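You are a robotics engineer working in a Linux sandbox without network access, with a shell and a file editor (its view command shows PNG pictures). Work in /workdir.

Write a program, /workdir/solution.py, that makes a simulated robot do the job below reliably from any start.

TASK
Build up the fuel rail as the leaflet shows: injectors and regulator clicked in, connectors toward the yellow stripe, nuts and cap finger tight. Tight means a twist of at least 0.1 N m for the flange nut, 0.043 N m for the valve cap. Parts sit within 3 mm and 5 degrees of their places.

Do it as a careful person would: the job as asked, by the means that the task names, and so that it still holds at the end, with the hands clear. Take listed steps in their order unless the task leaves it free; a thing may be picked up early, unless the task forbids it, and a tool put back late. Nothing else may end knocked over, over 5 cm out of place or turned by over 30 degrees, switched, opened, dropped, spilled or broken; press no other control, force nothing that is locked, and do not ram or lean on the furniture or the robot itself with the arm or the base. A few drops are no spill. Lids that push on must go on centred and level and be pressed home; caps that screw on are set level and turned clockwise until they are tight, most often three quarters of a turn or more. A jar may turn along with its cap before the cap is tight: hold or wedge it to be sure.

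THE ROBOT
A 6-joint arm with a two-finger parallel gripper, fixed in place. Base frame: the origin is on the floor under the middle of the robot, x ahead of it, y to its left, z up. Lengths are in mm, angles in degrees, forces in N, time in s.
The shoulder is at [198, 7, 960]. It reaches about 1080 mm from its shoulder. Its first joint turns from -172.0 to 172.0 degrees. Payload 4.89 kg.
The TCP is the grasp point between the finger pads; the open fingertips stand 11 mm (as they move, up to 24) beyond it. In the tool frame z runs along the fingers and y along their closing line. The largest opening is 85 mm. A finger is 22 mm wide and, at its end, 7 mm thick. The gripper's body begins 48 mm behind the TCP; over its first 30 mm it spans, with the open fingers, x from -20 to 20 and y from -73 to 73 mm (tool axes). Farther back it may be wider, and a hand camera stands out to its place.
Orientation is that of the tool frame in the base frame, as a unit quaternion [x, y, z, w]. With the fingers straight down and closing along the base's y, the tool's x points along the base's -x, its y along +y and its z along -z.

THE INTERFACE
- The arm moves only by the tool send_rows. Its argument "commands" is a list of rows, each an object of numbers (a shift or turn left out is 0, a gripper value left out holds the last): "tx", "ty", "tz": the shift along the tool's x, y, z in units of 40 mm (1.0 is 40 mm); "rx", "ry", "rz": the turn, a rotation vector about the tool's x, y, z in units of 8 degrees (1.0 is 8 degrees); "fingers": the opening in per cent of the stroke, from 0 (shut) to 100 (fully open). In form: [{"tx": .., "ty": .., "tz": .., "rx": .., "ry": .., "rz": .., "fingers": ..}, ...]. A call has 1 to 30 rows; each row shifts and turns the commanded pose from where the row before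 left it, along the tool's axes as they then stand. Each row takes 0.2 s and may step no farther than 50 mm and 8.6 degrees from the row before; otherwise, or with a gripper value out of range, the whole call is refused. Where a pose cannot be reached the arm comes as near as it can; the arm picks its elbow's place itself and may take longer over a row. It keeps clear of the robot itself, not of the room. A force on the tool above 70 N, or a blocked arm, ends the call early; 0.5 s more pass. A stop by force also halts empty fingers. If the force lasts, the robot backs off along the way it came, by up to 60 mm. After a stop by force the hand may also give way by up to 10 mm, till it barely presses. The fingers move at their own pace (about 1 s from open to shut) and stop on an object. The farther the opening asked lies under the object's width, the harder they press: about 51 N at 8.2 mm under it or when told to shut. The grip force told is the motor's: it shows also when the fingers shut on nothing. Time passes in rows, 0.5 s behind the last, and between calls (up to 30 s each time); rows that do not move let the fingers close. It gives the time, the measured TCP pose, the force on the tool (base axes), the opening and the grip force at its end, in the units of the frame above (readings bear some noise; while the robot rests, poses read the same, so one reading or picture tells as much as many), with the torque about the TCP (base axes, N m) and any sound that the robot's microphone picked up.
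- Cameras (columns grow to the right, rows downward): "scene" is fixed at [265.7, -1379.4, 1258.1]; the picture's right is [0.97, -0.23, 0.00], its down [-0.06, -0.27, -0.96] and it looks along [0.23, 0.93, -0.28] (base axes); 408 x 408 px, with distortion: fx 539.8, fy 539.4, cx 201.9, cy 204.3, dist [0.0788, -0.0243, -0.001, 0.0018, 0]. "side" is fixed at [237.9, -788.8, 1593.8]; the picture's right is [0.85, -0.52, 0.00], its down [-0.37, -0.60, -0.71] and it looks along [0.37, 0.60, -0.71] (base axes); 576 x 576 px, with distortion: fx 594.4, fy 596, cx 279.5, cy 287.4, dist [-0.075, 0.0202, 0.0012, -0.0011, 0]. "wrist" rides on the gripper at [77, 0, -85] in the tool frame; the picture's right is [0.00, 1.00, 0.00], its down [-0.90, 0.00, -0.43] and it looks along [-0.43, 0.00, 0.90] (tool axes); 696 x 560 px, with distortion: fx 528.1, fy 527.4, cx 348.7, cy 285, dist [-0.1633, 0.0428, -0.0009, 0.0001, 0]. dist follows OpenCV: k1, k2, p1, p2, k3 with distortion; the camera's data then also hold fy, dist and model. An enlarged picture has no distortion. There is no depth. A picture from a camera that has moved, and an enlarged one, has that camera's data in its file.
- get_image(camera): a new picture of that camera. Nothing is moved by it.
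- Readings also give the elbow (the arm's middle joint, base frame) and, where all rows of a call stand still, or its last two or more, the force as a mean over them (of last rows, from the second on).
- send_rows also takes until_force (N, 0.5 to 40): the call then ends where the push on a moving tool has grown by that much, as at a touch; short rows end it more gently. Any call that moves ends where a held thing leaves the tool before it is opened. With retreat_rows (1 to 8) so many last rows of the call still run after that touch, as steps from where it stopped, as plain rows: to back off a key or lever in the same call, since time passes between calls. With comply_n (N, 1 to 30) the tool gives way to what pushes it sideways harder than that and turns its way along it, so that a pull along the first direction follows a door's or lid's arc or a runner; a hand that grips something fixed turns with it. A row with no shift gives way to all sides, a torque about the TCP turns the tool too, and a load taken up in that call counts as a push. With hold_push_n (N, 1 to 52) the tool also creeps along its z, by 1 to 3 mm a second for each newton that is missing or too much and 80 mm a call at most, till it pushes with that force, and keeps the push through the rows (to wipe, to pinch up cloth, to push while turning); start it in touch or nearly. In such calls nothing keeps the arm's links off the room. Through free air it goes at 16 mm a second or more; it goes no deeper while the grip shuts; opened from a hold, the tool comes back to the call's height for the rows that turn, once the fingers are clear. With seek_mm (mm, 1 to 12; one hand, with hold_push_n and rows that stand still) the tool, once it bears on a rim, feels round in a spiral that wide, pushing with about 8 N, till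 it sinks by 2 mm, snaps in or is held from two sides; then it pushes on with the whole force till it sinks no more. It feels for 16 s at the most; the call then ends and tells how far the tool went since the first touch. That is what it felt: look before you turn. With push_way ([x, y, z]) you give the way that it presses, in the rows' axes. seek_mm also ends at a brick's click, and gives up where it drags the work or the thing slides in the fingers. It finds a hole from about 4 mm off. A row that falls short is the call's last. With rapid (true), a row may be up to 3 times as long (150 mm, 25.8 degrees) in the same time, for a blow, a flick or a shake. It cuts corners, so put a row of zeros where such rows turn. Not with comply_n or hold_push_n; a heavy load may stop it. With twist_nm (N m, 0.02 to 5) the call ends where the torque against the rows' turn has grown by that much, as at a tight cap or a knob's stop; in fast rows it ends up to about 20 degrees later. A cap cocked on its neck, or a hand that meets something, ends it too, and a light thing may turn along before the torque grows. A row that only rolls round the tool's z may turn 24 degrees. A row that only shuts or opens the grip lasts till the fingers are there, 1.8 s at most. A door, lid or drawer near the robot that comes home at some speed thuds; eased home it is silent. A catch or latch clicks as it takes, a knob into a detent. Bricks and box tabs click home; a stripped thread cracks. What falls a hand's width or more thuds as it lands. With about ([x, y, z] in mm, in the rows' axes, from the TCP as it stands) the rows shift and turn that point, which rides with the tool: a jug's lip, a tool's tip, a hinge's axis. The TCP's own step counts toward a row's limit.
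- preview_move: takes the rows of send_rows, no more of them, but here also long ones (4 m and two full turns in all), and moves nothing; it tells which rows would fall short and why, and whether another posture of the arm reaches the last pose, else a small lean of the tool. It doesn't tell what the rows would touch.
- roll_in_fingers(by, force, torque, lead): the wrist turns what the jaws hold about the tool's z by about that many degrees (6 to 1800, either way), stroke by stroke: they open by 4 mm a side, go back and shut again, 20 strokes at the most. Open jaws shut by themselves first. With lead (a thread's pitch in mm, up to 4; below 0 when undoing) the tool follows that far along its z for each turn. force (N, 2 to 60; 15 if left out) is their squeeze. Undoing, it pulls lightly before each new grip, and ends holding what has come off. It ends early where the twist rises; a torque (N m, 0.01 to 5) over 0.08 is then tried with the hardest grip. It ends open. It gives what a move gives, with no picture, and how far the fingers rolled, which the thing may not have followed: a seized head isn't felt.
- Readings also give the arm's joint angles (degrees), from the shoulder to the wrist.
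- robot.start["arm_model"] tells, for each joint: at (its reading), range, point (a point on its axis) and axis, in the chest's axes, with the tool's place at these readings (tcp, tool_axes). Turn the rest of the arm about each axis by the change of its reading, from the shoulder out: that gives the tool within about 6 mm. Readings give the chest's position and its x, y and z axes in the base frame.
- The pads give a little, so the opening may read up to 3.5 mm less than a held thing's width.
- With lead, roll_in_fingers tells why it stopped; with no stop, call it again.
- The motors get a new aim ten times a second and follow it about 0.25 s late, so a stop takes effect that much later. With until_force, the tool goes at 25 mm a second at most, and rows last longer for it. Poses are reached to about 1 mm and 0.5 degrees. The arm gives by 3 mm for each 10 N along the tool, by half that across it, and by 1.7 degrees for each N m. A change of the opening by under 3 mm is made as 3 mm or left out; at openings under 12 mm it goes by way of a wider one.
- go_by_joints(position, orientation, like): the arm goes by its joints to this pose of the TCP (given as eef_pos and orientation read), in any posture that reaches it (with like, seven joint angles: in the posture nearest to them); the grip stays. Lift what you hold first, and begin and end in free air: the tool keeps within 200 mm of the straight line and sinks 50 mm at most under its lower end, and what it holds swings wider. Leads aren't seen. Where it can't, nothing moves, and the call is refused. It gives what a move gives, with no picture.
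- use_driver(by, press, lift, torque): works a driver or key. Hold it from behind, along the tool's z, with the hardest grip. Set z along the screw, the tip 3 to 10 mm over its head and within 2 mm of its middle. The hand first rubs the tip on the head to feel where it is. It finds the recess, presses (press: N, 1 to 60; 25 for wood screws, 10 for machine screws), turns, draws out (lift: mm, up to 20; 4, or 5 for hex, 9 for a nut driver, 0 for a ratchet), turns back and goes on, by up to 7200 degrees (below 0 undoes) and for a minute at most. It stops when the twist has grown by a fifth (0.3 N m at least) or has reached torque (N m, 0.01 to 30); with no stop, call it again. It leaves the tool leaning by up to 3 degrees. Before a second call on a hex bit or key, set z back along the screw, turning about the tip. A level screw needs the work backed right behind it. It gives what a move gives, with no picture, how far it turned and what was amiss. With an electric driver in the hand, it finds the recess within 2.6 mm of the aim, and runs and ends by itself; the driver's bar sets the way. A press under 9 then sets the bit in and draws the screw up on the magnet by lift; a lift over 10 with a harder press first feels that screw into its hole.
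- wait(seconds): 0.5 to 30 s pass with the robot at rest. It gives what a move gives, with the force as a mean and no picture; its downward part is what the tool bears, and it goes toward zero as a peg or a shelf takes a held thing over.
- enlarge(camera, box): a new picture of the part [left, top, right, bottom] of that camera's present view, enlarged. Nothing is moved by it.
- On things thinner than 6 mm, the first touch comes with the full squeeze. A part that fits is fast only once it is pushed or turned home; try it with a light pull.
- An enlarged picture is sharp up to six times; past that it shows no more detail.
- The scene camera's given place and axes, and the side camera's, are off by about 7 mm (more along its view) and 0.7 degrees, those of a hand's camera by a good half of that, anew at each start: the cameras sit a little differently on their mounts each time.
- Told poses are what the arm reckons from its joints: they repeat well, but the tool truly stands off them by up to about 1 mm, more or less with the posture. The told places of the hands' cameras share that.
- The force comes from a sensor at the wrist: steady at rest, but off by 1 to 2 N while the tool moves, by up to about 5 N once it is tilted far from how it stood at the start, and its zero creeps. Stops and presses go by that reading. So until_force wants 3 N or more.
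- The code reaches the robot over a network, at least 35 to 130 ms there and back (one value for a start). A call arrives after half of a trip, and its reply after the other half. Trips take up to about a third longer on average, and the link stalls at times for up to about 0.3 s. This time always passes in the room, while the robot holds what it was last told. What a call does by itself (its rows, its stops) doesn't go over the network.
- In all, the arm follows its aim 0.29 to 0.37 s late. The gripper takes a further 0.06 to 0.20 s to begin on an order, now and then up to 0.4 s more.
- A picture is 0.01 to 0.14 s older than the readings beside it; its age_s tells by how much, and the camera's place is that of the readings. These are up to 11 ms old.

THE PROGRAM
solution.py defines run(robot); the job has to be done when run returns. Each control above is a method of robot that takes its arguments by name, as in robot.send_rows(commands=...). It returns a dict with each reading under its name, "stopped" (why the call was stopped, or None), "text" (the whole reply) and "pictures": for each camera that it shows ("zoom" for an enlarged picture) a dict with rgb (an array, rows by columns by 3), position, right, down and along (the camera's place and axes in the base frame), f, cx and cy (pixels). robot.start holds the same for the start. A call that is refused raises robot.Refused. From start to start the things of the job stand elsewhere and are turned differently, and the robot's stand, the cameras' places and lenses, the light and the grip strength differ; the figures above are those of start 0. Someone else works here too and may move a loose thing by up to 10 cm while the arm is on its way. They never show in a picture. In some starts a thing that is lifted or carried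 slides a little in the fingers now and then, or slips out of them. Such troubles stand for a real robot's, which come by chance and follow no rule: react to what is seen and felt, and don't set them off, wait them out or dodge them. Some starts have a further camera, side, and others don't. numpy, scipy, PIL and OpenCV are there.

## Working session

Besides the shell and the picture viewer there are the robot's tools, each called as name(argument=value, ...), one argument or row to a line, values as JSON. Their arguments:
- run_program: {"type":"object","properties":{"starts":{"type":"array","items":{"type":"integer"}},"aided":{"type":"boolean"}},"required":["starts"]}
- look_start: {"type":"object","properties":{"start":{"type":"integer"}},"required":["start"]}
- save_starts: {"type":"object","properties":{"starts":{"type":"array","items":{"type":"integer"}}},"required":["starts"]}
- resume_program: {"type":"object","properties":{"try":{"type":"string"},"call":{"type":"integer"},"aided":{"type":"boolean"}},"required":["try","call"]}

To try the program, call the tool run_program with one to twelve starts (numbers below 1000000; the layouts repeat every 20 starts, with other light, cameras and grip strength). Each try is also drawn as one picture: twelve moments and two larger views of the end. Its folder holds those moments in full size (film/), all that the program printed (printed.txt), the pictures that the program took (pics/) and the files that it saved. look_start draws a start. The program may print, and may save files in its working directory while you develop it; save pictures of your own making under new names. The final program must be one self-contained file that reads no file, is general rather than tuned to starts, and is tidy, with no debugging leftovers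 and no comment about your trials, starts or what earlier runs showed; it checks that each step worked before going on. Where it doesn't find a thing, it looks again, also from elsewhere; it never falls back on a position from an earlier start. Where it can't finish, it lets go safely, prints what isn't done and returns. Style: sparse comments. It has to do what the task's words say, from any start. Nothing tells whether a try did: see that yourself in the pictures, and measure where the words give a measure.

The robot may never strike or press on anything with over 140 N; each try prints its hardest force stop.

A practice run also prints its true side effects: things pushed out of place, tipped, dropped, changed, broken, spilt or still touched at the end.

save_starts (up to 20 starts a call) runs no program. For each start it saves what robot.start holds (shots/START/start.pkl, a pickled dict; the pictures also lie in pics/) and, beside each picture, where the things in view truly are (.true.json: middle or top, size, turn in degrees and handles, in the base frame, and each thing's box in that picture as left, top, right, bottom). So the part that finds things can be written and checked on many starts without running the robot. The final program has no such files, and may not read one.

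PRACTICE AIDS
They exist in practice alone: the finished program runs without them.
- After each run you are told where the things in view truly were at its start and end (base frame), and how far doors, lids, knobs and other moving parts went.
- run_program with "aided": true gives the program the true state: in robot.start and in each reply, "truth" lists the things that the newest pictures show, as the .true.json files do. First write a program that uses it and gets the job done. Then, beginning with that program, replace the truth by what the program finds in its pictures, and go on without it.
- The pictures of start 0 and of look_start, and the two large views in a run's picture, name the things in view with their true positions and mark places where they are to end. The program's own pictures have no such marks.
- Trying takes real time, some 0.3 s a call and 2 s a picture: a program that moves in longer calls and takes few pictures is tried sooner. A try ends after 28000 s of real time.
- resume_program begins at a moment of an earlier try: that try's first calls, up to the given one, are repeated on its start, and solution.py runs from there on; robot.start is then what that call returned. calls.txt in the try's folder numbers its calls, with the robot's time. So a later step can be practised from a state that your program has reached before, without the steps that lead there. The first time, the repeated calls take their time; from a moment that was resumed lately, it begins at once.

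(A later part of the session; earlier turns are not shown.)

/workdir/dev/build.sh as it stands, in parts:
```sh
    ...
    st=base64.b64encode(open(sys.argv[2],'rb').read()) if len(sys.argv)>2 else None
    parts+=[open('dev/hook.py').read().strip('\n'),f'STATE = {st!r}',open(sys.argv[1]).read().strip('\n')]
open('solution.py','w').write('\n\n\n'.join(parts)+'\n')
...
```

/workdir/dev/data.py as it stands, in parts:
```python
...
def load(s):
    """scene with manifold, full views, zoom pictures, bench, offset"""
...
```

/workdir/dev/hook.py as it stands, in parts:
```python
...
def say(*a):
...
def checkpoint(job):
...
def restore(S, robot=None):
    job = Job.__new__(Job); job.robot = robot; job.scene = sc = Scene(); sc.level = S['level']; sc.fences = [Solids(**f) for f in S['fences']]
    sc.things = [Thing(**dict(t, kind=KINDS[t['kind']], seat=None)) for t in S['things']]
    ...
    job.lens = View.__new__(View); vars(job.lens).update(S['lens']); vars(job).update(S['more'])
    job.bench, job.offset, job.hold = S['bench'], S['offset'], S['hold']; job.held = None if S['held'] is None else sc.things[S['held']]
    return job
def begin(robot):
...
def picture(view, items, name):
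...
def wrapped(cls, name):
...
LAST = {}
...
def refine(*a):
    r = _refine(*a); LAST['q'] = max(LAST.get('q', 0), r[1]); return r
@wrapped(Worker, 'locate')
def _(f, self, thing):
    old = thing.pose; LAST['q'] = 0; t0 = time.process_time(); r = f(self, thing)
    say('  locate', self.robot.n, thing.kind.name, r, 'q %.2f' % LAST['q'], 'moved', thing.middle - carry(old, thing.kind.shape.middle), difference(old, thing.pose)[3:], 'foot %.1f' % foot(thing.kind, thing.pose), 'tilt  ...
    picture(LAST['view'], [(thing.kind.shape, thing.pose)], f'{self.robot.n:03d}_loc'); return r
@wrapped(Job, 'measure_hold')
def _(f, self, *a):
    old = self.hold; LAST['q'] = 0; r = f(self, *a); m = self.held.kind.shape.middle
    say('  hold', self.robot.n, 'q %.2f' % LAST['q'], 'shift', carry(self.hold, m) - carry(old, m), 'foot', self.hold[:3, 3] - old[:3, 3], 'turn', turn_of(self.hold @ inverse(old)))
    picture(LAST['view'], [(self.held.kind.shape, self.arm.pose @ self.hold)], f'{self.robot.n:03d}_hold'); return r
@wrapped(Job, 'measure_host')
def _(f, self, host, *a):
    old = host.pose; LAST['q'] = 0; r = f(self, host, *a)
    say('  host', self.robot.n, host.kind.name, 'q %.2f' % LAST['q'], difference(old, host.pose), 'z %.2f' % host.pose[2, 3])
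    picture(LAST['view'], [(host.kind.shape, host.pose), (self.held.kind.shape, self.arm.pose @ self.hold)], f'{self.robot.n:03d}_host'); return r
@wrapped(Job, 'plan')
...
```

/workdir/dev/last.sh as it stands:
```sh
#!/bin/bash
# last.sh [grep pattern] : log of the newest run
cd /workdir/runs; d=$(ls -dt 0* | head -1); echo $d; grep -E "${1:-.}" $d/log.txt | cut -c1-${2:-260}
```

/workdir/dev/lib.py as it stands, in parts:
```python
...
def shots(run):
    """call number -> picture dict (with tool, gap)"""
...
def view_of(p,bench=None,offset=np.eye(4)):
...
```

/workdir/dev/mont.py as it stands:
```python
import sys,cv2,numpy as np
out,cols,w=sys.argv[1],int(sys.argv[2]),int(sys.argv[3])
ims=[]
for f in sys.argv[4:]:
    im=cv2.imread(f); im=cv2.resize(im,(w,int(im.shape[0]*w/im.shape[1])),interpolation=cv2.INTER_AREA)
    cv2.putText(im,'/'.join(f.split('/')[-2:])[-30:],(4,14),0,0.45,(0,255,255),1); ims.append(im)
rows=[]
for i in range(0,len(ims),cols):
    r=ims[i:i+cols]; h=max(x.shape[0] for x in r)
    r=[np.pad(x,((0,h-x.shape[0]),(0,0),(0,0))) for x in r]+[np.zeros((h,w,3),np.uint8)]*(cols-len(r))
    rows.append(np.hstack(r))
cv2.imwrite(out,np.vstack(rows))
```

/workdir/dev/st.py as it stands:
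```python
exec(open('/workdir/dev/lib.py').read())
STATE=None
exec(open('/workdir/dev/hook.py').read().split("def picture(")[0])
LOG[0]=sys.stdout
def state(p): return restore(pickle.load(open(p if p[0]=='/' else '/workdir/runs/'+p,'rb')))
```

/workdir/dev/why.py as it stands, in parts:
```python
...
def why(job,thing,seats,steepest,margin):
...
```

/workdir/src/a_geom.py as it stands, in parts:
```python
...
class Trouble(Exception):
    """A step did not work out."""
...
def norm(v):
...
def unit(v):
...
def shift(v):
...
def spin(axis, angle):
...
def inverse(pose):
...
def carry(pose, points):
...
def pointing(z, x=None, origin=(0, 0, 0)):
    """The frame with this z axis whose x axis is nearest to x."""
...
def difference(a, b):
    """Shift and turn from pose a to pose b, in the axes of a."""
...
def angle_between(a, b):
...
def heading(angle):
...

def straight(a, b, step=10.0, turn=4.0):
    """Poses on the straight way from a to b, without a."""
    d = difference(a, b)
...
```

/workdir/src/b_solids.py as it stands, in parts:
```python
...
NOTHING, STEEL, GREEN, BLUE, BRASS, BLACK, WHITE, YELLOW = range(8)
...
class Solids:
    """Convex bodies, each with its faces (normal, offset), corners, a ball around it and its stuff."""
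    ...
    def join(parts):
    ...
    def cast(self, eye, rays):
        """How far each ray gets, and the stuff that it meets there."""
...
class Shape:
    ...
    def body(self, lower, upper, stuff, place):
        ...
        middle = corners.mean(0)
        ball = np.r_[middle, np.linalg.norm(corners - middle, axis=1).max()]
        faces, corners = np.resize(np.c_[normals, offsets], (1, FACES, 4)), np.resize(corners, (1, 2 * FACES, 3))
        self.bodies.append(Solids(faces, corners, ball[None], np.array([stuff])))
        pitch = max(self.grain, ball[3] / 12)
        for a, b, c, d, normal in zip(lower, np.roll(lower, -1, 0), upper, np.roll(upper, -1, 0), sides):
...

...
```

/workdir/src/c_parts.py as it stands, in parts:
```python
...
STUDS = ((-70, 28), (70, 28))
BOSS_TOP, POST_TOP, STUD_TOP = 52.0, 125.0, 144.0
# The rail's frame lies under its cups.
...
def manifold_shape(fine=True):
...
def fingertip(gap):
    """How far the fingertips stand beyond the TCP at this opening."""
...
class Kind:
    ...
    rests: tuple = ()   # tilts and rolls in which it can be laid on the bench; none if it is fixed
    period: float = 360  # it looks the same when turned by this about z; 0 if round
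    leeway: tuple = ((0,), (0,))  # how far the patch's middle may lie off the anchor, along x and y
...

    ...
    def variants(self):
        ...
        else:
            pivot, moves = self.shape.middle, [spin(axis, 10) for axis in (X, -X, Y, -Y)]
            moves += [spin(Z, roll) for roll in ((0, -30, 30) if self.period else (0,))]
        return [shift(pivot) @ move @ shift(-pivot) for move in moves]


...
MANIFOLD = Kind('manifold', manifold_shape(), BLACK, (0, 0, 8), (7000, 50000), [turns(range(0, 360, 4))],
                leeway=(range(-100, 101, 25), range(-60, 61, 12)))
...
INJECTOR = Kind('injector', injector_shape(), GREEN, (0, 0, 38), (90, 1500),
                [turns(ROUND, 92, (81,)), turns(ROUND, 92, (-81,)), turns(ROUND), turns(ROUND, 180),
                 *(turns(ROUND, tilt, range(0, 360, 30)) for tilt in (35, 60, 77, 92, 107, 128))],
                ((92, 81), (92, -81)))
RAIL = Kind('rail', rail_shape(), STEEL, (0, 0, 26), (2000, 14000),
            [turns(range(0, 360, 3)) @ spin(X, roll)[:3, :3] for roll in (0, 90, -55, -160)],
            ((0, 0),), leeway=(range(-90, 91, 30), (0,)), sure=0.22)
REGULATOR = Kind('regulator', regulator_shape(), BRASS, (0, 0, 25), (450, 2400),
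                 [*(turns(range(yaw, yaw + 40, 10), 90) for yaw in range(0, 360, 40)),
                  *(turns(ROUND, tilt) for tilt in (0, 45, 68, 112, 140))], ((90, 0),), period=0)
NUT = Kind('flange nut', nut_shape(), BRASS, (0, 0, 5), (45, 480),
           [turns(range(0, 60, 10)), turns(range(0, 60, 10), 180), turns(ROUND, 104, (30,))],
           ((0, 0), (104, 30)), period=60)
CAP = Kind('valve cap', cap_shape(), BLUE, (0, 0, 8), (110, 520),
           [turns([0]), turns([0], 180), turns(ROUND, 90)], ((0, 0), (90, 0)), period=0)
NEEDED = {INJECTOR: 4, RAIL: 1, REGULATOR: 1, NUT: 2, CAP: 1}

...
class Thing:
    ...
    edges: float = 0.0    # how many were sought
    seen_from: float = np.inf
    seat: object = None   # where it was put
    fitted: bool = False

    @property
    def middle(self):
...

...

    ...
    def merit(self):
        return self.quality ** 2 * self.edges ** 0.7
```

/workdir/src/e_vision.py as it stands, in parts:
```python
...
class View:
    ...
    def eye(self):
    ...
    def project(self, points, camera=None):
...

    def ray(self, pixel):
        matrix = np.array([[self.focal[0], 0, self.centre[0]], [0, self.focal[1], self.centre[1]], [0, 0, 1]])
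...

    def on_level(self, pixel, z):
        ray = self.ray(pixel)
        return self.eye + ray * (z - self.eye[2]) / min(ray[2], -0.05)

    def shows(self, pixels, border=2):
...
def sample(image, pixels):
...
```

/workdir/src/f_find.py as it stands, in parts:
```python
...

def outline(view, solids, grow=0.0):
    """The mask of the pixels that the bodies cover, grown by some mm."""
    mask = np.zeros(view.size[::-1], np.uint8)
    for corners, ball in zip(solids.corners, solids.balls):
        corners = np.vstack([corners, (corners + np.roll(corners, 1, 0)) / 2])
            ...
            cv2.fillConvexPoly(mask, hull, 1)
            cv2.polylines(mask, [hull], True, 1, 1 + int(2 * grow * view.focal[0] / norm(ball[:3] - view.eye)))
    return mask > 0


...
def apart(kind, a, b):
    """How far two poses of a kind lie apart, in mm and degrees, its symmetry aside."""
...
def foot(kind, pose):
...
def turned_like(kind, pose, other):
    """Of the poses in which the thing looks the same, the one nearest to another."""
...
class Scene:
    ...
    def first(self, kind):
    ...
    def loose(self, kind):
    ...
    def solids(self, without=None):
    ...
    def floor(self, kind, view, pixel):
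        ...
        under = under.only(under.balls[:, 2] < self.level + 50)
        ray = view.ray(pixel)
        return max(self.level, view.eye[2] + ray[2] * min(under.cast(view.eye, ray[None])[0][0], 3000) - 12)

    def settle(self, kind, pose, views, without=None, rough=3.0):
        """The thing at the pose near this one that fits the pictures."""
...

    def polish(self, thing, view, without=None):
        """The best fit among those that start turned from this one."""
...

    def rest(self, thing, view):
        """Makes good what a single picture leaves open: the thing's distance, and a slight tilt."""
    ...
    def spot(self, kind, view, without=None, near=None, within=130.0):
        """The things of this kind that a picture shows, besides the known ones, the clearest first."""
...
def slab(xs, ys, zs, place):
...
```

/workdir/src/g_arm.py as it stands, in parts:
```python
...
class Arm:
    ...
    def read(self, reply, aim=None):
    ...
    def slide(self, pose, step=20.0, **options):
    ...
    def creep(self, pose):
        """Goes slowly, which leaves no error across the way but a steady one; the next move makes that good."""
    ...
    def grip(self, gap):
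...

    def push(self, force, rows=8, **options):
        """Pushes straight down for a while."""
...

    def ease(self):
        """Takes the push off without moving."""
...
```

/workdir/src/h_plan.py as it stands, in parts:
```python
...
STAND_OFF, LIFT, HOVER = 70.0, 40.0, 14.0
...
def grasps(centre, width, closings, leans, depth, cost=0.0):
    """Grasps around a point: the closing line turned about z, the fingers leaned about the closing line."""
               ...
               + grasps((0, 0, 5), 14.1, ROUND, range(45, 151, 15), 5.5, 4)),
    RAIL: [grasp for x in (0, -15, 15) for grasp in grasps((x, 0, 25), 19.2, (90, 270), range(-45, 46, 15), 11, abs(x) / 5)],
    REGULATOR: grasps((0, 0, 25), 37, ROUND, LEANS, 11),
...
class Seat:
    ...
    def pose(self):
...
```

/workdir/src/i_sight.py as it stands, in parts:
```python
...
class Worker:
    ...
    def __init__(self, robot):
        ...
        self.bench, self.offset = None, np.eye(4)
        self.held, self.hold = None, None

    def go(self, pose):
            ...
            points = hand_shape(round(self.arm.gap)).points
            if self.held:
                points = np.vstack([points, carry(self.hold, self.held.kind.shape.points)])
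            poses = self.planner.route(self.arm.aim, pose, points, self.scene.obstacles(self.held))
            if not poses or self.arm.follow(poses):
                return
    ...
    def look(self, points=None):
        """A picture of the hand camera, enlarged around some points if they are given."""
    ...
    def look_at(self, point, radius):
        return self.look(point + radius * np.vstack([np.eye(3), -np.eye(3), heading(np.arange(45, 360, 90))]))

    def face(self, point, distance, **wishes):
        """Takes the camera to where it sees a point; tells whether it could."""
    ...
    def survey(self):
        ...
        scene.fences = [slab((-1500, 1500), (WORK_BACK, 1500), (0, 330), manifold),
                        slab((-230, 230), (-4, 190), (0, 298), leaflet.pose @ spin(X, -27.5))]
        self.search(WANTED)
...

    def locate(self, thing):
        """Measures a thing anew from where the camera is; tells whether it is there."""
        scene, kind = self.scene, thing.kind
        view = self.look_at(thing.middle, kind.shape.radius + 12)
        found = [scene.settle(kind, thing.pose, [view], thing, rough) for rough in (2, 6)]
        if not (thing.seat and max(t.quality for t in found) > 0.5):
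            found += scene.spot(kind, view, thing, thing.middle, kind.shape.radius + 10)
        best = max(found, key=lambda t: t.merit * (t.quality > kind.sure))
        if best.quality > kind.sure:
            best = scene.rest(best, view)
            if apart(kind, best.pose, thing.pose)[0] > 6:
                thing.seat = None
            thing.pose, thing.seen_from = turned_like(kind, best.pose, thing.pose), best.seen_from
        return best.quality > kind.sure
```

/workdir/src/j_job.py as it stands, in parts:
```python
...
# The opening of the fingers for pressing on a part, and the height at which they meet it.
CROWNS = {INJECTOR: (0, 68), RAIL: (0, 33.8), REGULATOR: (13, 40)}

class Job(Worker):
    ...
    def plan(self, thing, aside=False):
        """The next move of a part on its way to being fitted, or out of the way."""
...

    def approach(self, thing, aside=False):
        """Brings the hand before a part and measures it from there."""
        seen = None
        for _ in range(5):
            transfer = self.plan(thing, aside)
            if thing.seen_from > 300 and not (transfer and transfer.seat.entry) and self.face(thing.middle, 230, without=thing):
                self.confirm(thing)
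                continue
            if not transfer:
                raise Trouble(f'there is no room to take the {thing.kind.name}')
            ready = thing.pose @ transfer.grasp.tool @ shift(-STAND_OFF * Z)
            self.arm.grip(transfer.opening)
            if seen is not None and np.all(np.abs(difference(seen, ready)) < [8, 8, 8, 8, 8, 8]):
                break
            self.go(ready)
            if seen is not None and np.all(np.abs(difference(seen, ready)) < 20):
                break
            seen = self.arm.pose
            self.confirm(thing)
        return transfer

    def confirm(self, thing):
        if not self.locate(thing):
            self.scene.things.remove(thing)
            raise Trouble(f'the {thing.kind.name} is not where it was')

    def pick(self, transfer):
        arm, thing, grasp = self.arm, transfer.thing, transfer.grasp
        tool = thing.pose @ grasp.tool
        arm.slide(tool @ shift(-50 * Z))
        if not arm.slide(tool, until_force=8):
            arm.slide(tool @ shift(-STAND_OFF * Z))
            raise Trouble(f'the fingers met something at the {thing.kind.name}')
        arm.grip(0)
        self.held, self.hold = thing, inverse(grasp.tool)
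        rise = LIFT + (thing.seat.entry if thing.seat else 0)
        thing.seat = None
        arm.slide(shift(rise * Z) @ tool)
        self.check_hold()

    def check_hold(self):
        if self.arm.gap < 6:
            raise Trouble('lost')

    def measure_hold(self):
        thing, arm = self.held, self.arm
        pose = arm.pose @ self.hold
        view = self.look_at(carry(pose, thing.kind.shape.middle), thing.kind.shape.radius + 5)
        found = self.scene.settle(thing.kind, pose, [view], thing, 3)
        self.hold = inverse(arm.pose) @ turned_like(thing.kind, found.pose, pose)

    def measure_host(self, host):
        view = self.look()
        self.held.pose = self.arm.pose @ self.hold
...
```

View /tmp/a.png

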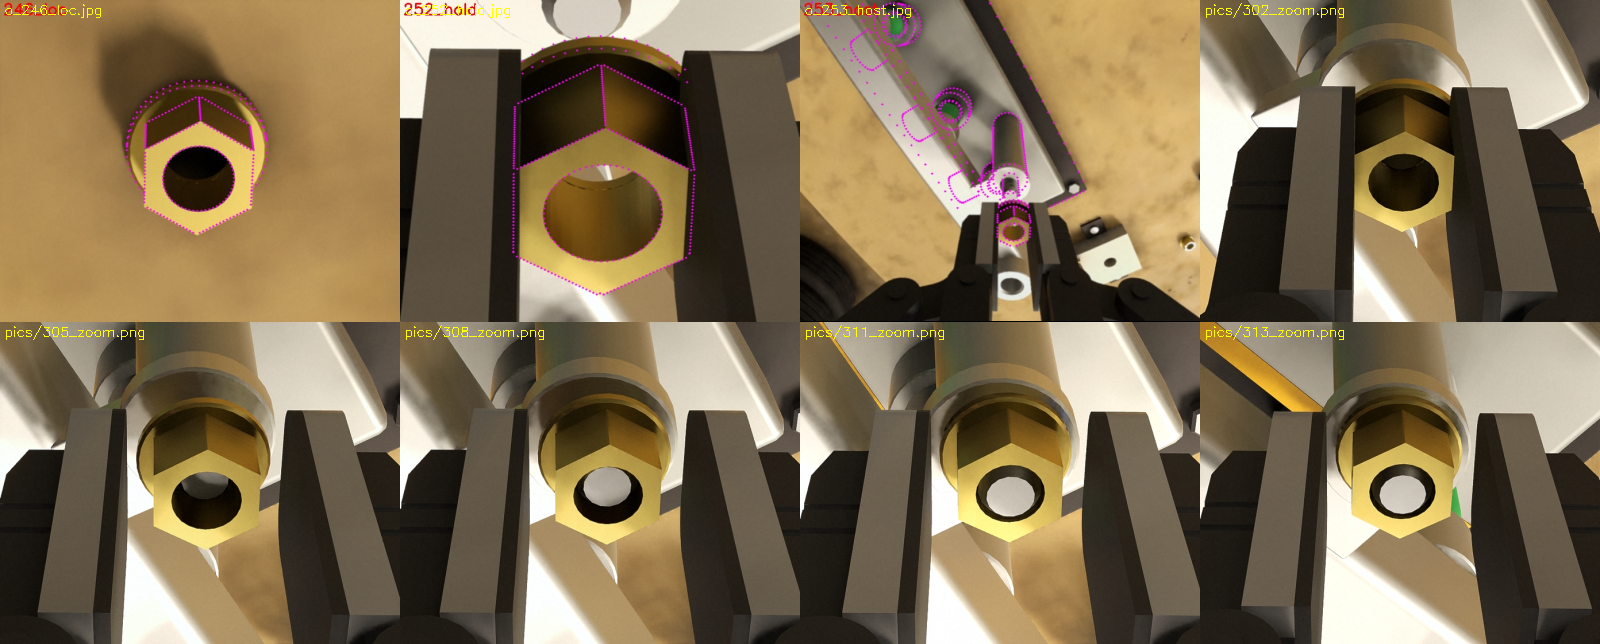

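```bash
cd /workdir
cat > /tmp/t.py <<'P'
exec(open('/workdir/dev/st.py').read())
for run,st,n in (('011_start0','011_start0/state_66.pkl',61),('013_start0','013_start0/state_100.pkl',91),('014_start0','014_start0/state_180.pkl',163),('014_start0','014_start0/state_215.pkl',206)):
    job=state(st); v=view_of(shots(run)[n],job.bench,job.offset); out=[]
    for top in (138,139,140,141,142,143,144):
        STUD_TOP=top; sh=manifold_shape()
        p,q,e=refine(sh,job.scene.first(MANIFOLD).pose,[v],lambda v:v.hand,(2,1.3,.8,.5),(3,3,2,.01,.01,1)); out.append('%d %.3f z%.2f'%(top,q,p[2,3]))
    print(out)
job=state('013_start0/state_100.pkl'); sc=job.scene
th=min(sc.loose(INJECTOR), key=lambda t: t.middle[1]); S=shots('014_start0'); S0=shots('011_start0')
def iou(v,t):
    px=v.project(carry(t.pose,t.kind.shape.solids.corners.reshape(-1,3))); lo,hi=px.min(0),px.max(0)
    g=np.stack(np.meshgrid(*np.linspace(lo,hi,60).T),-1).reshape(-1,2); g=g[v.shows(g)]
    rays=unit(np.c_[(g-v.centre)/v.focal,np.ones(len(g))]@v.camera[:3,:3].T)
    st=Solids.join([t.solids,v.hand]).cast(v.eye,rays)[1]; a=st==GREEN; b=v.tints[GREEN][g[:,1].round().astype(int),g[:,0].round().astype(int)]>0.5
    return (a&b).sum()/(a|b).sum()
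for p in (S[102],S[105],S[107],S0[19],S0[20]):
    v=view_of(p,job.bench,job.offset); t0=sc.spot(INJECTOR,v,th if p is not S0[20] else None)[0]; R=[]
    for r in range(0,360,20):
        t=sc.settle(INJECTOR,t0.pose@spin(Z,r),[v],th); R.append((round(np.degrees(np.arcsin(t.pose[2,0]))),round(t.quality,2),round(t.merit,1),round(iou(v,t),2)))
    print(round(np.degrees(np.arcsin(t0.pose[2,0]))),[tuple(map(float,r)) for r in sorted(R,key=lambda r:-r[2])[:7]])
P
python3 /tmp/t.py
```

```text
['138 0.685 z739.41', '139 0.689 z739.39', '140 0.684 z739.45', '141 0.685 z739.42', '142 0.692 z739.39', '143 0.683 z739.41', '144 0.683 z739.41']
['138 0.669 z739.60', '139 0.669 z739.60', '140 0.667 z739.60', '141 0.668 z739.60', '142 0.668 z739.60', '143 0.668 z739.60', '144 0.668 z739.60']
['138 0.549 z739.41', '139 0.550 z739.41', '140 0.551 z739.41', '141 0.550 z739.41', '142 0.551 z739.41', '143 0.551 z739.41', '144 0.552 z739.41']
['138 0.664 z739.77', '139 0.661 z739.80', '140 0.673 z739.76', '141 0.662 z739.83', '142 0.656 z739.78', '143 0.661 z739.75', '144 0.655 z739.75']
-27 [(19.0, 0.8, 45.2, 0.92), (25.0, 0.76, 43.0, 0.91), (73.0, 0.75, 41.6, 0.7), (-87.0, 0.79, 40.4, 0.85), (-72.0, 0.77, 39.4, 0.85), (-28.0, 0.77, 39.2, 0.84), (54.0, 0.71, 38.6, 0.78)]
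23 [(23.0, 0.71, 40.5, 0.87), (-38.0, 0.7, 36.4, 0.77), (2.0, 0.68, 35.6, 0.83), (-56.0, 0.68, 35.3, 0.78), (-16.0, 0.68, 35.1, 0.8), (-65.0, 0.65, 34.5, 0.78), (-79.0, 0.64, 32.9, 0.78)]
20 [(20.0, 0.8, 58.1, 0.94), (-60.0, 0.75, 48.4, 0.85), (-41.0, 0.76, 48.3, 0.86), (3.0, 0.74, 48.1, 0.89), (-80.0, 0.75, 47.6, 0.86), (-20.0, 0.75, 47.4, 0.85), (-80.0, 0.73, 46.8, 0.86)]
56 [(19.0, 0.81, 45.6, 0.94), (56.0, 0.81, 43.5, 0.78), (-75.0, 0.83, 42.9, 0.79), (-65.0, 0.81, 41.7, 0.78), (-44.0, 0.81, 41.7, 0.79), (-24.0, 0.8, 41.5, 0.82), (-56.0, 0.8, 40.9, 0.79)]
-23 [(-79.0, 0.8, 42.9, 0.91), (-7.0, 0.79, 42.4, 0.96), (-22.0, 0.78, 40.9, 0.95), (-77.0, 0.81, 39.3, 0.91), (39.0, 0.73, 37.9, 0.78), (18.0, 0.73, 37.7, 0.88), (-58.0, 0.78, 37.1, 0.91)]
```

```bash
cd /workdir && python3 - <<'P'
s=open('src/c_parts.py').read()
s=s.replace("52.0, 125.0, 144.0","52.0, 125.0, 140.0")
s=s.replace("NEEDED = {INJECTOR: 4, RAIL: 1, REGULATOR: 1, NUT: 2, CAP: 1}","NEEDED = {INJECTOR: 4, RAIL: 1, NUT: 2, REGULATOR: 1, CAP: 1}  # in the leaflet's order")
s=s.replace('''            pivot, moves = self.shape.middle, [spin(axis, 10) for axis in (X, -X, Y, -Y)]
            moves += [spin(Z, roll) for roll in ((0, -30, 30) if self.period else (0,))]
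''','''            pivot, moves = self.shape.middle * Z, [spin(axis, 10) for axis in (X, -X, Y, -Y)]
            moves += [spin(Z, roll) for roll in range(0, self.period or 1, 20 if self is NUT else 24)]
''')
s=s.replace("    period: float = 360  #","    period: int = 360   #")
s=s.replace('''    seen_from: float = np.inf
''','''    colours: float = 1.0  # how well its patch of colour has the right outline
    seen_from: float = np.inf
''')
s=s.replace('''    fitted: bool = False
''','''    fitted: bool = False
    troubles: int = 0
''')
s=s.replace("return self.quality ** 2 * self.edges ** 0.7","return self.quality ** 2 * self.edges ** 0.7 * self.colours ** 3")
open('src/c_parts.py','w').write(s)

s=open('src/f_find.py').read()
s=s.replace('''def outline(view, solids, grow=0.0):''','''def overlap(thing, view, screens):
    """How much of its coloured patch the picture and the model of a thing have in common."""
    corners = view.project(thing.solids.corners.reshape(-1, 3))
    pixels = np.stack(np.meshgrid(*np.linspace(corners.min(0), corners.max(0), 50).T), -1).reshape(-1, 2)
    rays = view.rays(pixels)
    depth, stuff = thing.solids.cast(view.eye, rays)
    shown = view.shows(pixels) & (depth < screens.cast(view.eye, rays)[0])
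    expected, seen = stuff == thing.kind.mark, sample(view.tints[thing.kind.mark], pixels[None])[0] > 0.5
    return np.sum(shown & expected & seen) / max(np.sum(shown & (expected | seen)), 1)


def outline(view, solids, grow=0.0):''')
a=s.index("    def settle(self, kind"); b=s.index("    def polish(")
s=s[:a]+'''    def settle(self, kind, pose, views, without=None, rough=3.0, spread=None):
        """The thing at the pose near this one that fits the pictures."""
        reaches, screens = [r for r in (12, 6, 3, 2, 1.3, 0.8) if r <= rough] + [0.5], self.screens(without)
        spread = spread or ((4, 4, 4, 8, 8, 8) if kind.rests else (20, 20, 0.7, 0.01, 0.01, 10))
        thing = Thing(kind, *refine(kind.shape, pose, views, screens, reaches, spread))
        thing.seen_from = norm(thing.middle - views[0].eye)
        if kind is INJECTOR:
            thing.colours = overlap(thing, views[0], screens(views[0]))
        return thing

'''+s[b:]
s=s.replace("        ray = view.ray(pixel)\n        return max(self.level, view.eye[2] + ray[2] * min(under.cast(view.eye, ray[None])[0][0], 3000) - 12)",
"        ray = view.rays(pixel)\n        return max(self.level, view.eye[2] + ray[2] * min(under.cast(view.eye, ray[None])[0][0], 3000) - 12)")
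s=s.replace("view.ray(pixel)","view.rays(pixel)")
open('src/f_find.py','w').write(s)

s=open('src/e_vision.py').read()
a=s.index("    def ray(self, pixel):"); b=s.index("    def on_level(")
s=s[:a]+'''    def rays(self, pixels):
        matrix = np.array([[self.focal[0], 0, self.centre[0]], [0, self.focal[1], self.centre[1]], [0, 0, 1]])
        flat = cv2.undistortPoints(np.array(pixels, float).reshape(-1, 1, 2), matrix, self.dist).reshape(np.shape(pixels))
        return unit(flat @ self.camera[:3, :2].T + self.camera[:3, 2])

'''+s[b:]
s=s.replace("self.ray(pixel)","self.rays(pixel)")
open('src/e_vision.py','w').write(s)

s=open('src/h_plan.py').read()
s=s.replace("grasps((x, 0, 25), 19.2,","grasps((x, 0, 25), 21.5,")
open('src/h_plan.py','w').write(s)

s=open('src/i_sight.py').read()
s=s.replace("slab((-230, 230), (-4, 190), (0, 298)","slab((-235, 235), (-10, 190), (0, 305)")
s=s.replace("        self.held, self.hold = None, None\n","        self.held, self.hold, self.missed = None, None, None\n")
s=s.replace('''            if self.held:
                self.check_hold()
        raise Trouble('the arm does not get where it should')
''','''            self.check_hold()
        raise Trouble('the arm does not get where it should')

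    def check_hold(self):
        if self.held and self.arm.stopped:
            self.arm.wait()
        if self.held and self.arm.gap < 6:
            thing, self.held = self.held, None
            self.lose(thing, self.arm.pose[:3, 3], 'is not in the fingers')

    def lose(self, thing, point, words):
        self.scene.things.remove(thing)
        self.missed = point
        raise Trouble(f'the {thing.kind.name} {words}')
''')
a=s.index("    def locate(self, thing):")
s=s[:a]+'''    def locate(self, thing):
        """Measures a thing anew from where the camera is."""
        scene, kind = self.scene, thing.kind
        view = self.look_at(thing.middle, kind.shape.radius + 12)
        found = [scene.settle(kind, thing.pose, [view], thing, rough) for rough in (2, 6)]
        if not (thing.seat and max(t.quality * t.colours ** 3 for t in found) > 0.45):
            found += scene.spot(kind, view, thing, thing.middle, kind.shape.radius + 10)
        found = [t for t in found if t.quality > 0.35]
        if not found:
            self.lose(thing, thing.middle, 'is not where it was')
        best = scene.rest(max(found, key=lambda t: t.merit), view)
        if apart(kind, best.pose, thing.pose)[0] > 6:
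            thing.seat = None
        thing.pose, thing.seen_from = turned_like(kind, best.pose, thing.pose), best.seen_from
'''
open('src/i_sight.py','w').write(s)

s=open('src/g_arm.py').read()
s=s.replace('''    def push(self''','''    def wait(self):
        self.read(self.robot.wait(seconds=1.0), self.aim)

    def push(self''')
s+='''
    def roll(self, angle, pitch, torque):
        """Turns a screw stroke by stroke; tells how far the fingers rolled."""
        reply = self.robot.roll_in_fingers(by=angle, force=20, torque=torque, lead=pitch if angle > 0 else -pitch)
        self.read(reply)
        return abs(reply['fingers rolled'])
'''
open('src/g_arm.py','w').write(s)

s=open('src/j_job.py').read()
a=s.index("    def approach(self, thing")
s=s[:a]+'''    def approach(self, thing, aside=False):
        """Brings the hand before a part and measures it from there; gives its next move, if it has one."""
        seen = None
        for _ in range(5):
            transfer = self.plan(thing, aside)
            if thing.seen_from > 300 and not (transfer and transfer.seat.entry) and self.face(thing.middle, 230, without=thing):
                self.locate(thing)
                continue
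            if not transfer:
                return None
            ready = thing.pose @ transfer.grasp.tool @ shift(-STAND_OFF * Z)
            change = np.inf if seen is None else np.abs(difference(seen, ready)).max()
            self.arm.grip(transfer.opening)
            if change > 8:
                self.go(ready)
            if change < 20:
                return transfer
            seen = self.arm.pose
            self.locate(thing)
        raise Trouble(f'the pictures of the {thing.kind.name} disagree')

    def pick(self, transfer):
        arm, thing, grasp = self.arm, transfer.thing, transfer.grasp
        tool = thing.pose @ grasp.tool
        arm.slide(tool @ shift(-50 * Z))
        if not arm.slide(tool, until_force=8) and difference(arm.pose, tool)[2] > 2:
            arm.slide(tool @ shift(-STAND_OFF * Z))
            self.lose(thing, thing.middle, 'or something beside it is in the way of the fingers')
        arm.grip(0)
        self.held, self.hold = thing, inverse(thing.pose) @ arm.pose
        self.hold = inverse(self.hold)
        rise, thing.seat = LIFT + (thing.seat.entry if thing.seat else 0), None
        arm.slide(shift(rise * Z) @ arm.aim)
        self.check_hold()

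    def measure_hold(self, view):
        """Measures how the part sits in the fingers."""
        thing, tool = self.held, self.arm.pose
        kind, pose = thing.kind, tool @ self.hold
        found = [self.scene.settle(kind, pose, [view], thing, 3, SWAY[kind])]
        if found[0].quality < 0.5:
            moves = [shift(step * axis) for axis in (X, Z) for step in (-10, -5, 5, 10)] + [spin(Y, turn) for turn in (-25, -12, 12, 25)]
            pivot = tool @ shift(fingertip(self.arm.gap) * Z - 8 * Z)
            found += [self.scene.settle(kind, pivot @ move @ inverse(pivot) @ pose, [view], thing, 3, SWAY[kind]) for move in moves]
        best = max(found, key=lambda t: t.merit)
        if best.quality < 0.3:
            raise Trouble(f'the {kind.name} has moved in the fingers')
        thing.pose = turned_like(kind, best.pose, pose)
        self.hold = inverse(tool) @ thing.pose

    def measure_host(self, host, views):
        found = self.scene.settle(host.kind, host.pose, views, host, 3, (2, 2, 0.7, 0.01, 0.01, 1))
        if found.quality > 0.3:
            host.pose = found.pose

    def offer(self, transfer):
        """Holds the part just above its seat; gives the tool's pose at which it is seated."""
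        arm, seat, shape = self.arm, transfer.seat, transfer.thing.kind.shape
        self.go(shift((seat.entry + HOVER) * Z) @ seat.pose @ inverse(self.hold))
        self.check_hold()
        close = self.look(np.vstack([ball(carry(arm.pose @ self.hold, shape.middle), shape.radius + 6),
                                     ball(carry(seat.pose, seat.entry * Z), 12)]))
        self.measure_hold(close)
        if seat.entry:
            self.measure_host(seat.host, [close, self.look()])
        goal = seat.pose @ inverse(self.hold)
        arm.slide(shift((seat.entry + 10) * Z) @ goal)
        arm.creep(shift((seat.entry + 3) * Z) @ goal)
        self.check_hold()
        return goal

    def insert(self, goal, short):
        """Lowers the part till it is no more than so far short of its seat, feeling for the way in if need be."""
        arm = self.arm
        arm.slide(shift(-3 * Z) @ goal, until_force=5 if self.held.kind in THREADS else 8)
        for options in ({}, {'seek_mm': 3}):
            if arm.pose[2, 3] > goal[2, 3] + short:
                arm.push(6 if self.held.kind in THREADS else 12, **options)
        self.check_hold()
        if arm.pose[2, 3] > goal[2, 3] + short + 1:
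            raise Trouble(f'the {self.held.kind.name} does not go in')

    def leave(self, transfer):
        arm, thing, seat = self.arm, transfer.thing, transfer.seat
        arm.ease()
        thing.pose, thing.seat = seat.pose, seat if seat.entry else None
        arm.grip(transfer.release)
        self.held = None
        arm.slide(arm.aim @ shift(-STAND_OFF * Z))

    def press(self, thing):
        """Presses on a part's top with the fingertips."""
        arm, (gap, top) = self.arm, CROWNS[thing.kind]
        tool = pointing(-Z, arm.aim[:3, 0], carry(thing.pose, (top + fingertip(gap)) * Z))
        arm.grip(gap)
        self.go(shift(15 * Z) @ tool)
        arm.slide(shift(-4 * Z) @ tool, until_force=8)
        arm.push(52, 14)
        arm.ease()
        arm.slide(shift(30 * Z) @ tool)

    def click_in(self, transfer, goal):
        arm, thing, before = self.arm, transfer.thing, self.arm.clicks
        self.insert(goal, 3)
        if arm.clicks == before:
            arm.push(28, 10)
        self.leave(transfer)
        self.verify(thing)
        for _ in range(2):
            if arm.clicks == before:
                self.press(thing)
        if arm.clicks == before:
            raise Trouble(f'the {thing.kind.name} does not click in')

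    def screw_on(self, transfer, goal):
        arm, thing, seat = self.arm, transfer.thing, transfer.seat
        pitch, travel, torque = THREADS[thing.kind]
        self.insert(goal, seat.entry - 1)
        goal = pointing(-Z, goal[:3, 0], np.r_[seat.pose[:2, 3], goal[2, 3]])
        turned = 0
        while turned < 360 * travel / pitch + 1800:
            turned += arm.roll(720, pitch, torque)
            if 'torque asked' in arm.text:
                break
            arm.slide(pointing(-Z, arm.pose[:3, 0], goal[:3, 3] + max(0, travel - pitch * turned / 360) * Z))
        tight = 'torque asked' in arm.text
        self.leave(transfer)
        self.verify(thing)
        if not tight:
            raise Trouble(f'the {thing.kind.name} does not get tight')

    def verify(self, thing):
        """Looks whether a part is in its seat."""
        view = self.look_at(thing.middle, thing.kind.shape.radius + 8)
        found = max((self.scene.settle(thing.kind, thing.pose @ spin(Z, roll), [view], thing, 2, (1, 1, 3, 1.5, 1.5, 10))
                     for roll in ((0, 20, 40) if thing.kind is NUT else (0,))), key=lambda t: t.merit)
        return found

    def move_on(self, thing, aside=False):
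        """Takes a part one step further on its way."""
        transfer = self.approach(thing, aside)
        if not transfer:
            raise Trouble(f'there is no room to take the {thing.kind.name}')
        self.pick(transfer)
        goal = self.offer(transfer)
        if not transfer.seat.final:
            self.insert(goal, 3)
            self.leave(transfer)
        elif thing.kind in THREADS:
            self.screw_on(transfer, goal)
        elif thing.kind is RAIL:
            self.insert(goal, 1.5)
            self.arm.push(20)
            self.leave(transfer)
            self.verify(thing)
        else:
            self.click_in(transfer, goal)
        thing.fitted = transfer.seat.final
'''
s=s.replace("CROWNS = {INJECTOR: (0, 68), RAIL: (0, 33.8), REGULATOR: (13, 40)}","""CROWNS = {INJECTOR: (0, 68), REGULATOR: (13, 40)}
# A thread's pitch, its length, and the torque to which it is tightened.
THREADS = {NUT: (1.25, 7.5, 0.2), CAP: (0.8, 4.0, 0.075)}
# How far a held part is expected to be off, in shifts and turns along its own axes.
SWAY = {INJECTOR: (3, 3, 3, 4, 4, 6), REGULATOR: (3, 3, 3, 4, 4, 1), RAIL: (3, 0.7, 2, 0.2, 2, 0.7),
        NUT: (2, 2, 1, 1.5, 1.5, 3), CAP: (2, 2, 1, 1.5, 1.5, 1)}""")
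open('src/j_job.py','w').write(s)
s=open('src/i_sight.py').read()
s=s.replace("        return self.look(point + radius * np.vstack([np.eye(3), -np.eye(3), heading(np.arange(45, 360, 90))]))","        return self.look(ball(point, radius))")
open('src/i_sight.py','w').write(s)
s=open('src/a_geom.py').read()
s=s.replace('''def straight(a, b''','''def ball(point, radius):
    """Some points all round a point."""
    return point + radius * unit([way for way in product((-1, 0, 1), repeat=3) if any(way)])


def straight(a, b''')
open('src/a_geom.py','w').write(s)
s=open('src/f_find.py').read()
s=s.replace("for corners, ball in zip(solids.corners, solids.balls):","for corners, middle in zip(solids.corners, solids.balls[:, :3]):").replace("norm(ball[:3] - view.eye)","norm(middle - view.eye)")
open('src/f_find.py','w').write(s)
s=open('src/b_solids.py').read()
s=s.replace("ball = np.r_[middle,","bound = np.r_[middle,").replace("ball[None]","bound[None]").replace("ball[3] / 12","bound[3] / 12")
open('src/b_solids.py','w').write(s)

s=open('dev/hook.py').read()
a=s.index("@wrapped(Worker, 'locate')"); b=s.index("@wrapped(Job, 'measure_hold')")
s=s[:a]+'''@wrapped(Worker, 'locate')
def _(f, self, thing):
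    old = thing.pose; LAST['q'] = 0; t0 = time.process_time()
    try: return f(self, thing)
    finally:
        say('  locate', self.robot.n, thing.kind.name, 'q %.2f' % LAST['q'], 'moved', thing.middle - carry(old, thing.kind.shape.middle), difference(old, thing.pose)[3:], 'foot %.1f' % foot(thing.kind, thing.pose), 'tilt %.1f' % angle_between(thing.pose[:3, 2], Z), '%.1fs' % (time.process_time() - t0))
        picture(LAST['view'], [(thing.kind.shape, thing.pose)], f'{self.robot.n:03d}_loc')
@wrapped(Job, 'verify')
def _(f, self, thing):
    LAST['q'] = 0; r = None
    try: r = f(self, thing); return r
    finally:
        say('  verify', self.robot.n, thing.kind.name, 'q %.2f' % LAST['q'], r and difference(thing.pose, turned_like(thing.kind, r.pose, thing.pose)))
        picture(LAST['view'], [(thing.kind.shape, (r or thing).pose)], f'{self.robot.n:03d}_ver')
'''+s[b:]
s=s.replace("""    old = self.hold; LAST['q'] = 0; r = f(self, *a); m = self.held.kind.shape.middle
    say('  hold'""","""    old = self.hold; LAST['q'] = 0; m = self.held.kind.shape.middle
    try: return f(self, *a)
    finally: report_hold(self, old, m)
def report_hold(self, old, m):
    r = None; say('  hold'""")
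s=s.replace("""    picture(LAST['view'], [(host.kind.shape, host.pose), (self.held""","""    picture(a[0][0], [(host.kind.shape, host.pose), (self.held""")
s=s.replace("job.bench, job.offset, job.hold = S","job.missed = S['more'].get('missed'); job.bench, job.offset, job.hold = S")
open('dev/hook.py','w').write(s)
P
cat > dev/x_exp.py <<'P'
def run(robot):
    job = begin(robot); arm = job.arm; r = job.robot
    try:
        thing = job.scene.first(CAP)
        t = job.approach(thing); job.pick(t); goal = job.offer(t); checkpoint(job)
        job.insert(goal, t.seat.entry); job.look_at(arm.pose[:3, 3] - 20 * Z, 25)
        for i in range(6):
            arm.read(r.roll_in_fingers(by=720, force=20, torque=0.075, lead=0.8)); say(arm.pose[:3, 3] - goal[:3, 3], r.last['fingers rolled'], r.last['stopped']); job.look_at(arm.pose[:3, 3] - 20 * Z, 25)
            if arm.stopped: break
        for tq in (0.1, 0.15, 0.2, 0.3, 0.45):
            arm.read(r.roll_in_fingers(by=180, force=20, torque=tq, lead=0.8))
        job.leave(t); job.verify(thing); thing.fitted = True
        thing = job.scene.first(REGULATOR)
        while not thing.fitted: job.move_on(thing); checkpoint(job)
    except Exception:
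        say(traceback.format_exc())
P
python3 - <<'P'
import pickle
S=pickle.load(open('/workdir/runs/015_start0/state_243.pkl','rb')); print([ (t['kind'],t['fitted']) for t in S['things']])
P
dev/build.sh dev/x_exp.py runs/015_start0/state_243.pkl
```

```text
[('manifold', False), ('leaflet', False), ('regulator block', False), ('regulator', False), ('injector', True), ('valve cap', False), ('flange nut', False), ('flange nut', False), ('injector', True), ('injector', True), ('injector block', False), ('rail', True), ('injector', True)]
```

resume_program(
  try="015_start0",
  call=243,
)

```text
start 0: the program ran to its end; ended at 636 s after 43 calls; force stops 0; side effects: fr regulator is still touched; picture: runs/016_start0/film.png
truly, at the start (base frame, mm): fuel rail middle [582.0, 102.0, 763.0], turned -11.0 degrees; green injector middle [664.0, 11.0, 753.0], turned 86.0 degrees; green injector middle [506.0, -239.0, 749.0], turned -16.0 degrees; green injector middle [812.0, 228.0, 749.0], turned 16.0 degrees; green injector middle [499.0, -116.0, 749.0], turned -40.0 degrees; flange nut middle [729.0, -248.0, 745.0], turned 107.0 degrees; flange nut middle [752.0, -479.0, 745.0], turned 52.0 degrees; pressure regulator middle [610.0, -404.0, 759.0], turned 149.0 degrees; valve cap middle [792.0, -400.0, 748.0], turned -31.0 degrees
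truly, at the end (base frame, mm): fuel rail middle [623.0, -160.0, 859.0], turned -90.0 degrees; green injector middle [603.0, -275.0, 812.0], turned -91.0 degrees; green injector middle [603.0, -65.0, 812.0], turned -89.0 degrees; green injector middle [603.0, -135.0, 812.0], turned -89.0 degrees; green injector middle [603.0, -205.0, 812.0], turned -91.0 degrees; flange nut middle [729.0, -248.0, 745.0], turned 107.0 degrees; flange nut middle [752.0, -479.0, 745.0], turned 52.0 degrees; pressure regulator middle [659.0, -439.0, 773.0], turned -119.0 degrees; valve cap middle [608.0, -45.0, 881.0], turned 51.0 degrees
```

```bash
cd /workdir; dev/last.sh '^ |^#|^\[|STOP|push|heard|roll|Error|Trouble|^Trace' 260; cd $(ls -dt runs/0* | head -1); python3 ../../dev/mont.py /tmp/a.png 4 400 $(ls o_*.jpg | head -12)
```

```text
016_start0
  plan valve cap w 15.7 at [-0.    0.   28.46] leans 0 0 open 29.7 29.7 rail [-125.    0.   38.] 0.1s
  locate 246 valve cap q 0.64 moved [-0.31 -0.34  0.  ] [ 0.  0. -0.] foot 739.1 tilt 0.0 0.5s
  plan valve cap w 15.7 at [-0.    0.   28.46] leans 0 0 open 29.7 29.7 rail [-125.    0.   38.] 0.1s
  hold 252 q 0.69 shift [0.11 1.37 0.18] foot [0.03 1.4  0.18] turn [-0.22 -0.53 -0.  ]
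  host 253 rail q 0.34 [-0.47 -0.51 -0.01 -0.   -0.   -0.08] z 835.27
## checkpoint 255
  above [0.52 0.28 9.9 ] lean 0.6
256 463.9 rows commands=2 until_force=5 -> [608.9, -44.2, 907.8] F [0.3, -0.2, 0.2] gap 16.1 50.2 STOP | stopped in row 1: touch
  left [0.32 0.18 5.4 ]
259 515.2 roll_in_fingers by=720 force=20 torque=0.08 lead=0.8 -> [610.0, -44.7, 910.1] F [0.3, -0.4, -0.1] gap 24.0 0.0  | fingers rolled: 720.0 strokes: 5
[ 1.42 -0.22  7.7 ] 720.0 None
261 563.0 roll_in_fingers by=720 force=20 torque=0.08 lead=0.8 -> [608.6, -45.9, 910.9] F [0.5, -0.1, 0.1] gap 23.5 0.0 STOP | fingers rolled: 387.0 strokes: 4 stopped: the twist at the wrist rose to the torque asked for
[ 0.02 -1.42  8.5 ] 387.0 the twist at the wrist rose to the torque asked for
263 580.5 roll_in_fingers by=180 force=20 torque=0.1 lead=0.8 -> [608.1, -45.5, 910.2] F [0.4, -0.2, -0.2] gap 22.3 0.1 STOP | fingers rolled: 1.0 strokes: 2 stopped: the twist at the wrist rose to the torque asked for
264 594.2 roll_in_fingers by=180 force=20 torque=0.15 lead=0.8 -> [608.1, -46.1, 913.4] F [0.2, -0.5, 1.1] gap 0.0 41.3 STOP | fingers rolled: 0.0 strokes: 1 stopped: the grip shut on nothing
265 596.3 roll_in_fingers by=180 force=20 torque=0.2 lead=0.8 -> [608.1, -46.1, 913.5] F [0.4, -0.7, 0.9] gap 0.0 40.9 STOP | fingers rolled: 0.0 strokes: 0 stopped: the jaws are shut, and hold nothing
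266 598.4 roll_in_fingers by=180 force=20 torque=0.3 lead=0.8 -> [608.1, -46.1, 913.5] F [0.3, -0.6, 0.9] gap 0.0 41.0 STOP | fingers rolled: 0.0 strokes: 0 stopped: the jaws are shut, and hold nothing
267 600.6 roll_in_fingers by=180 force=20 torque=0.45 lead=0.8 -> [608.1, -46.1, 913.5] F [0.1, -0.9, 1.2] gap 0.0 40.9 STOP | fingers rolled: 0.0 strokes: 0 stopped: the jaws are shut, and hold nothing
  verify 270 valve cap q 0.83 [-0.38 -0.33 -0.05 -0.1  -2.01  0.  ]
  plan regulator w 37 at [-13.47   0.    32.78] leans 26 60 open 51 51 regulator block [0.  0.  7.7] 0.4s
  locate 273 regulator q 0.67 moved [ 4.08 -0.74  4.25] [ 0.13 -0.02 -0.  ] foot 743.4 tilt 86.2 1.7s
  plan regulator w 37 at [-13.47   0.    32.78] leans 26 60 open 51 51 regulator block [0.  0.  7.7] 0.2s
  hold 279 q 0.58 shift [-0.49 -0.2   2.03] foot [-0.58 -0.14  1.88] turn [-0.07 -0.42 -0.12]
  host 280 regulator block q 0.88 [ 1.23 -0.17  0.28 -0.   -0.    0.07] z 739.42
  above [-0.15  0.35 12.84] lean 60.2
283 627.1 rows commands=2 until_force=8 -> [652.9, -453.0, 785.9] F [1.8, 1.4, 1.7] gap 36.7 50.4 STOP | stopped in row 2: touch
284 629.3 rows commands=8 hold_push_n=12 -> [652.8, -453.1, 785.8] F [0.9, 3.9, 12.2] gap 36.7 51.1  | 
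285 634.4 rows commands=8 hold_push_n=12 seek_mm=3 -> [651.1, -453.2, 785.6] F [2.0, 1.7, 1.3] gap 36.7 51.1 STOP | the tool went since the first touch: [-1.7, 0.0, 0.0] stopped in row 8: it sank and bears again, or is held from two sides; the commanded pose i
  left [-1.95 -0.25  4.44]
Traceback (most recent call last):
  File "solution.py", line 1806, in run
    while not thing.fitted: job.move_on(thing); checkpoint(job)
                            ~~~~~~~~~~~^^^^^^^
  File "solution.py", line 1660, in move_on
    self.insert(goal, 3)
    ~~~~~~~~~~~^^^^^^^^^
  File "solution.py", line 1742, in <lambda>
    f = getattr(cls, name); setattr(cls, name, lambda self, *a, **k: g(f, self, *a, **k))
                                                                     ~^^^^^^^^^^^^^^^^^^
  File "solution.py", line 1786, in _
    try: return f(self, goal, *a)
                ~^^^^^^^^^^^^^^^^
  File "solution.py", line 1594, in insert
    raise Trouble(f'the {self.held.kind.name} does not go in')
<run_path>.Trouble: the regulator does not go in
```

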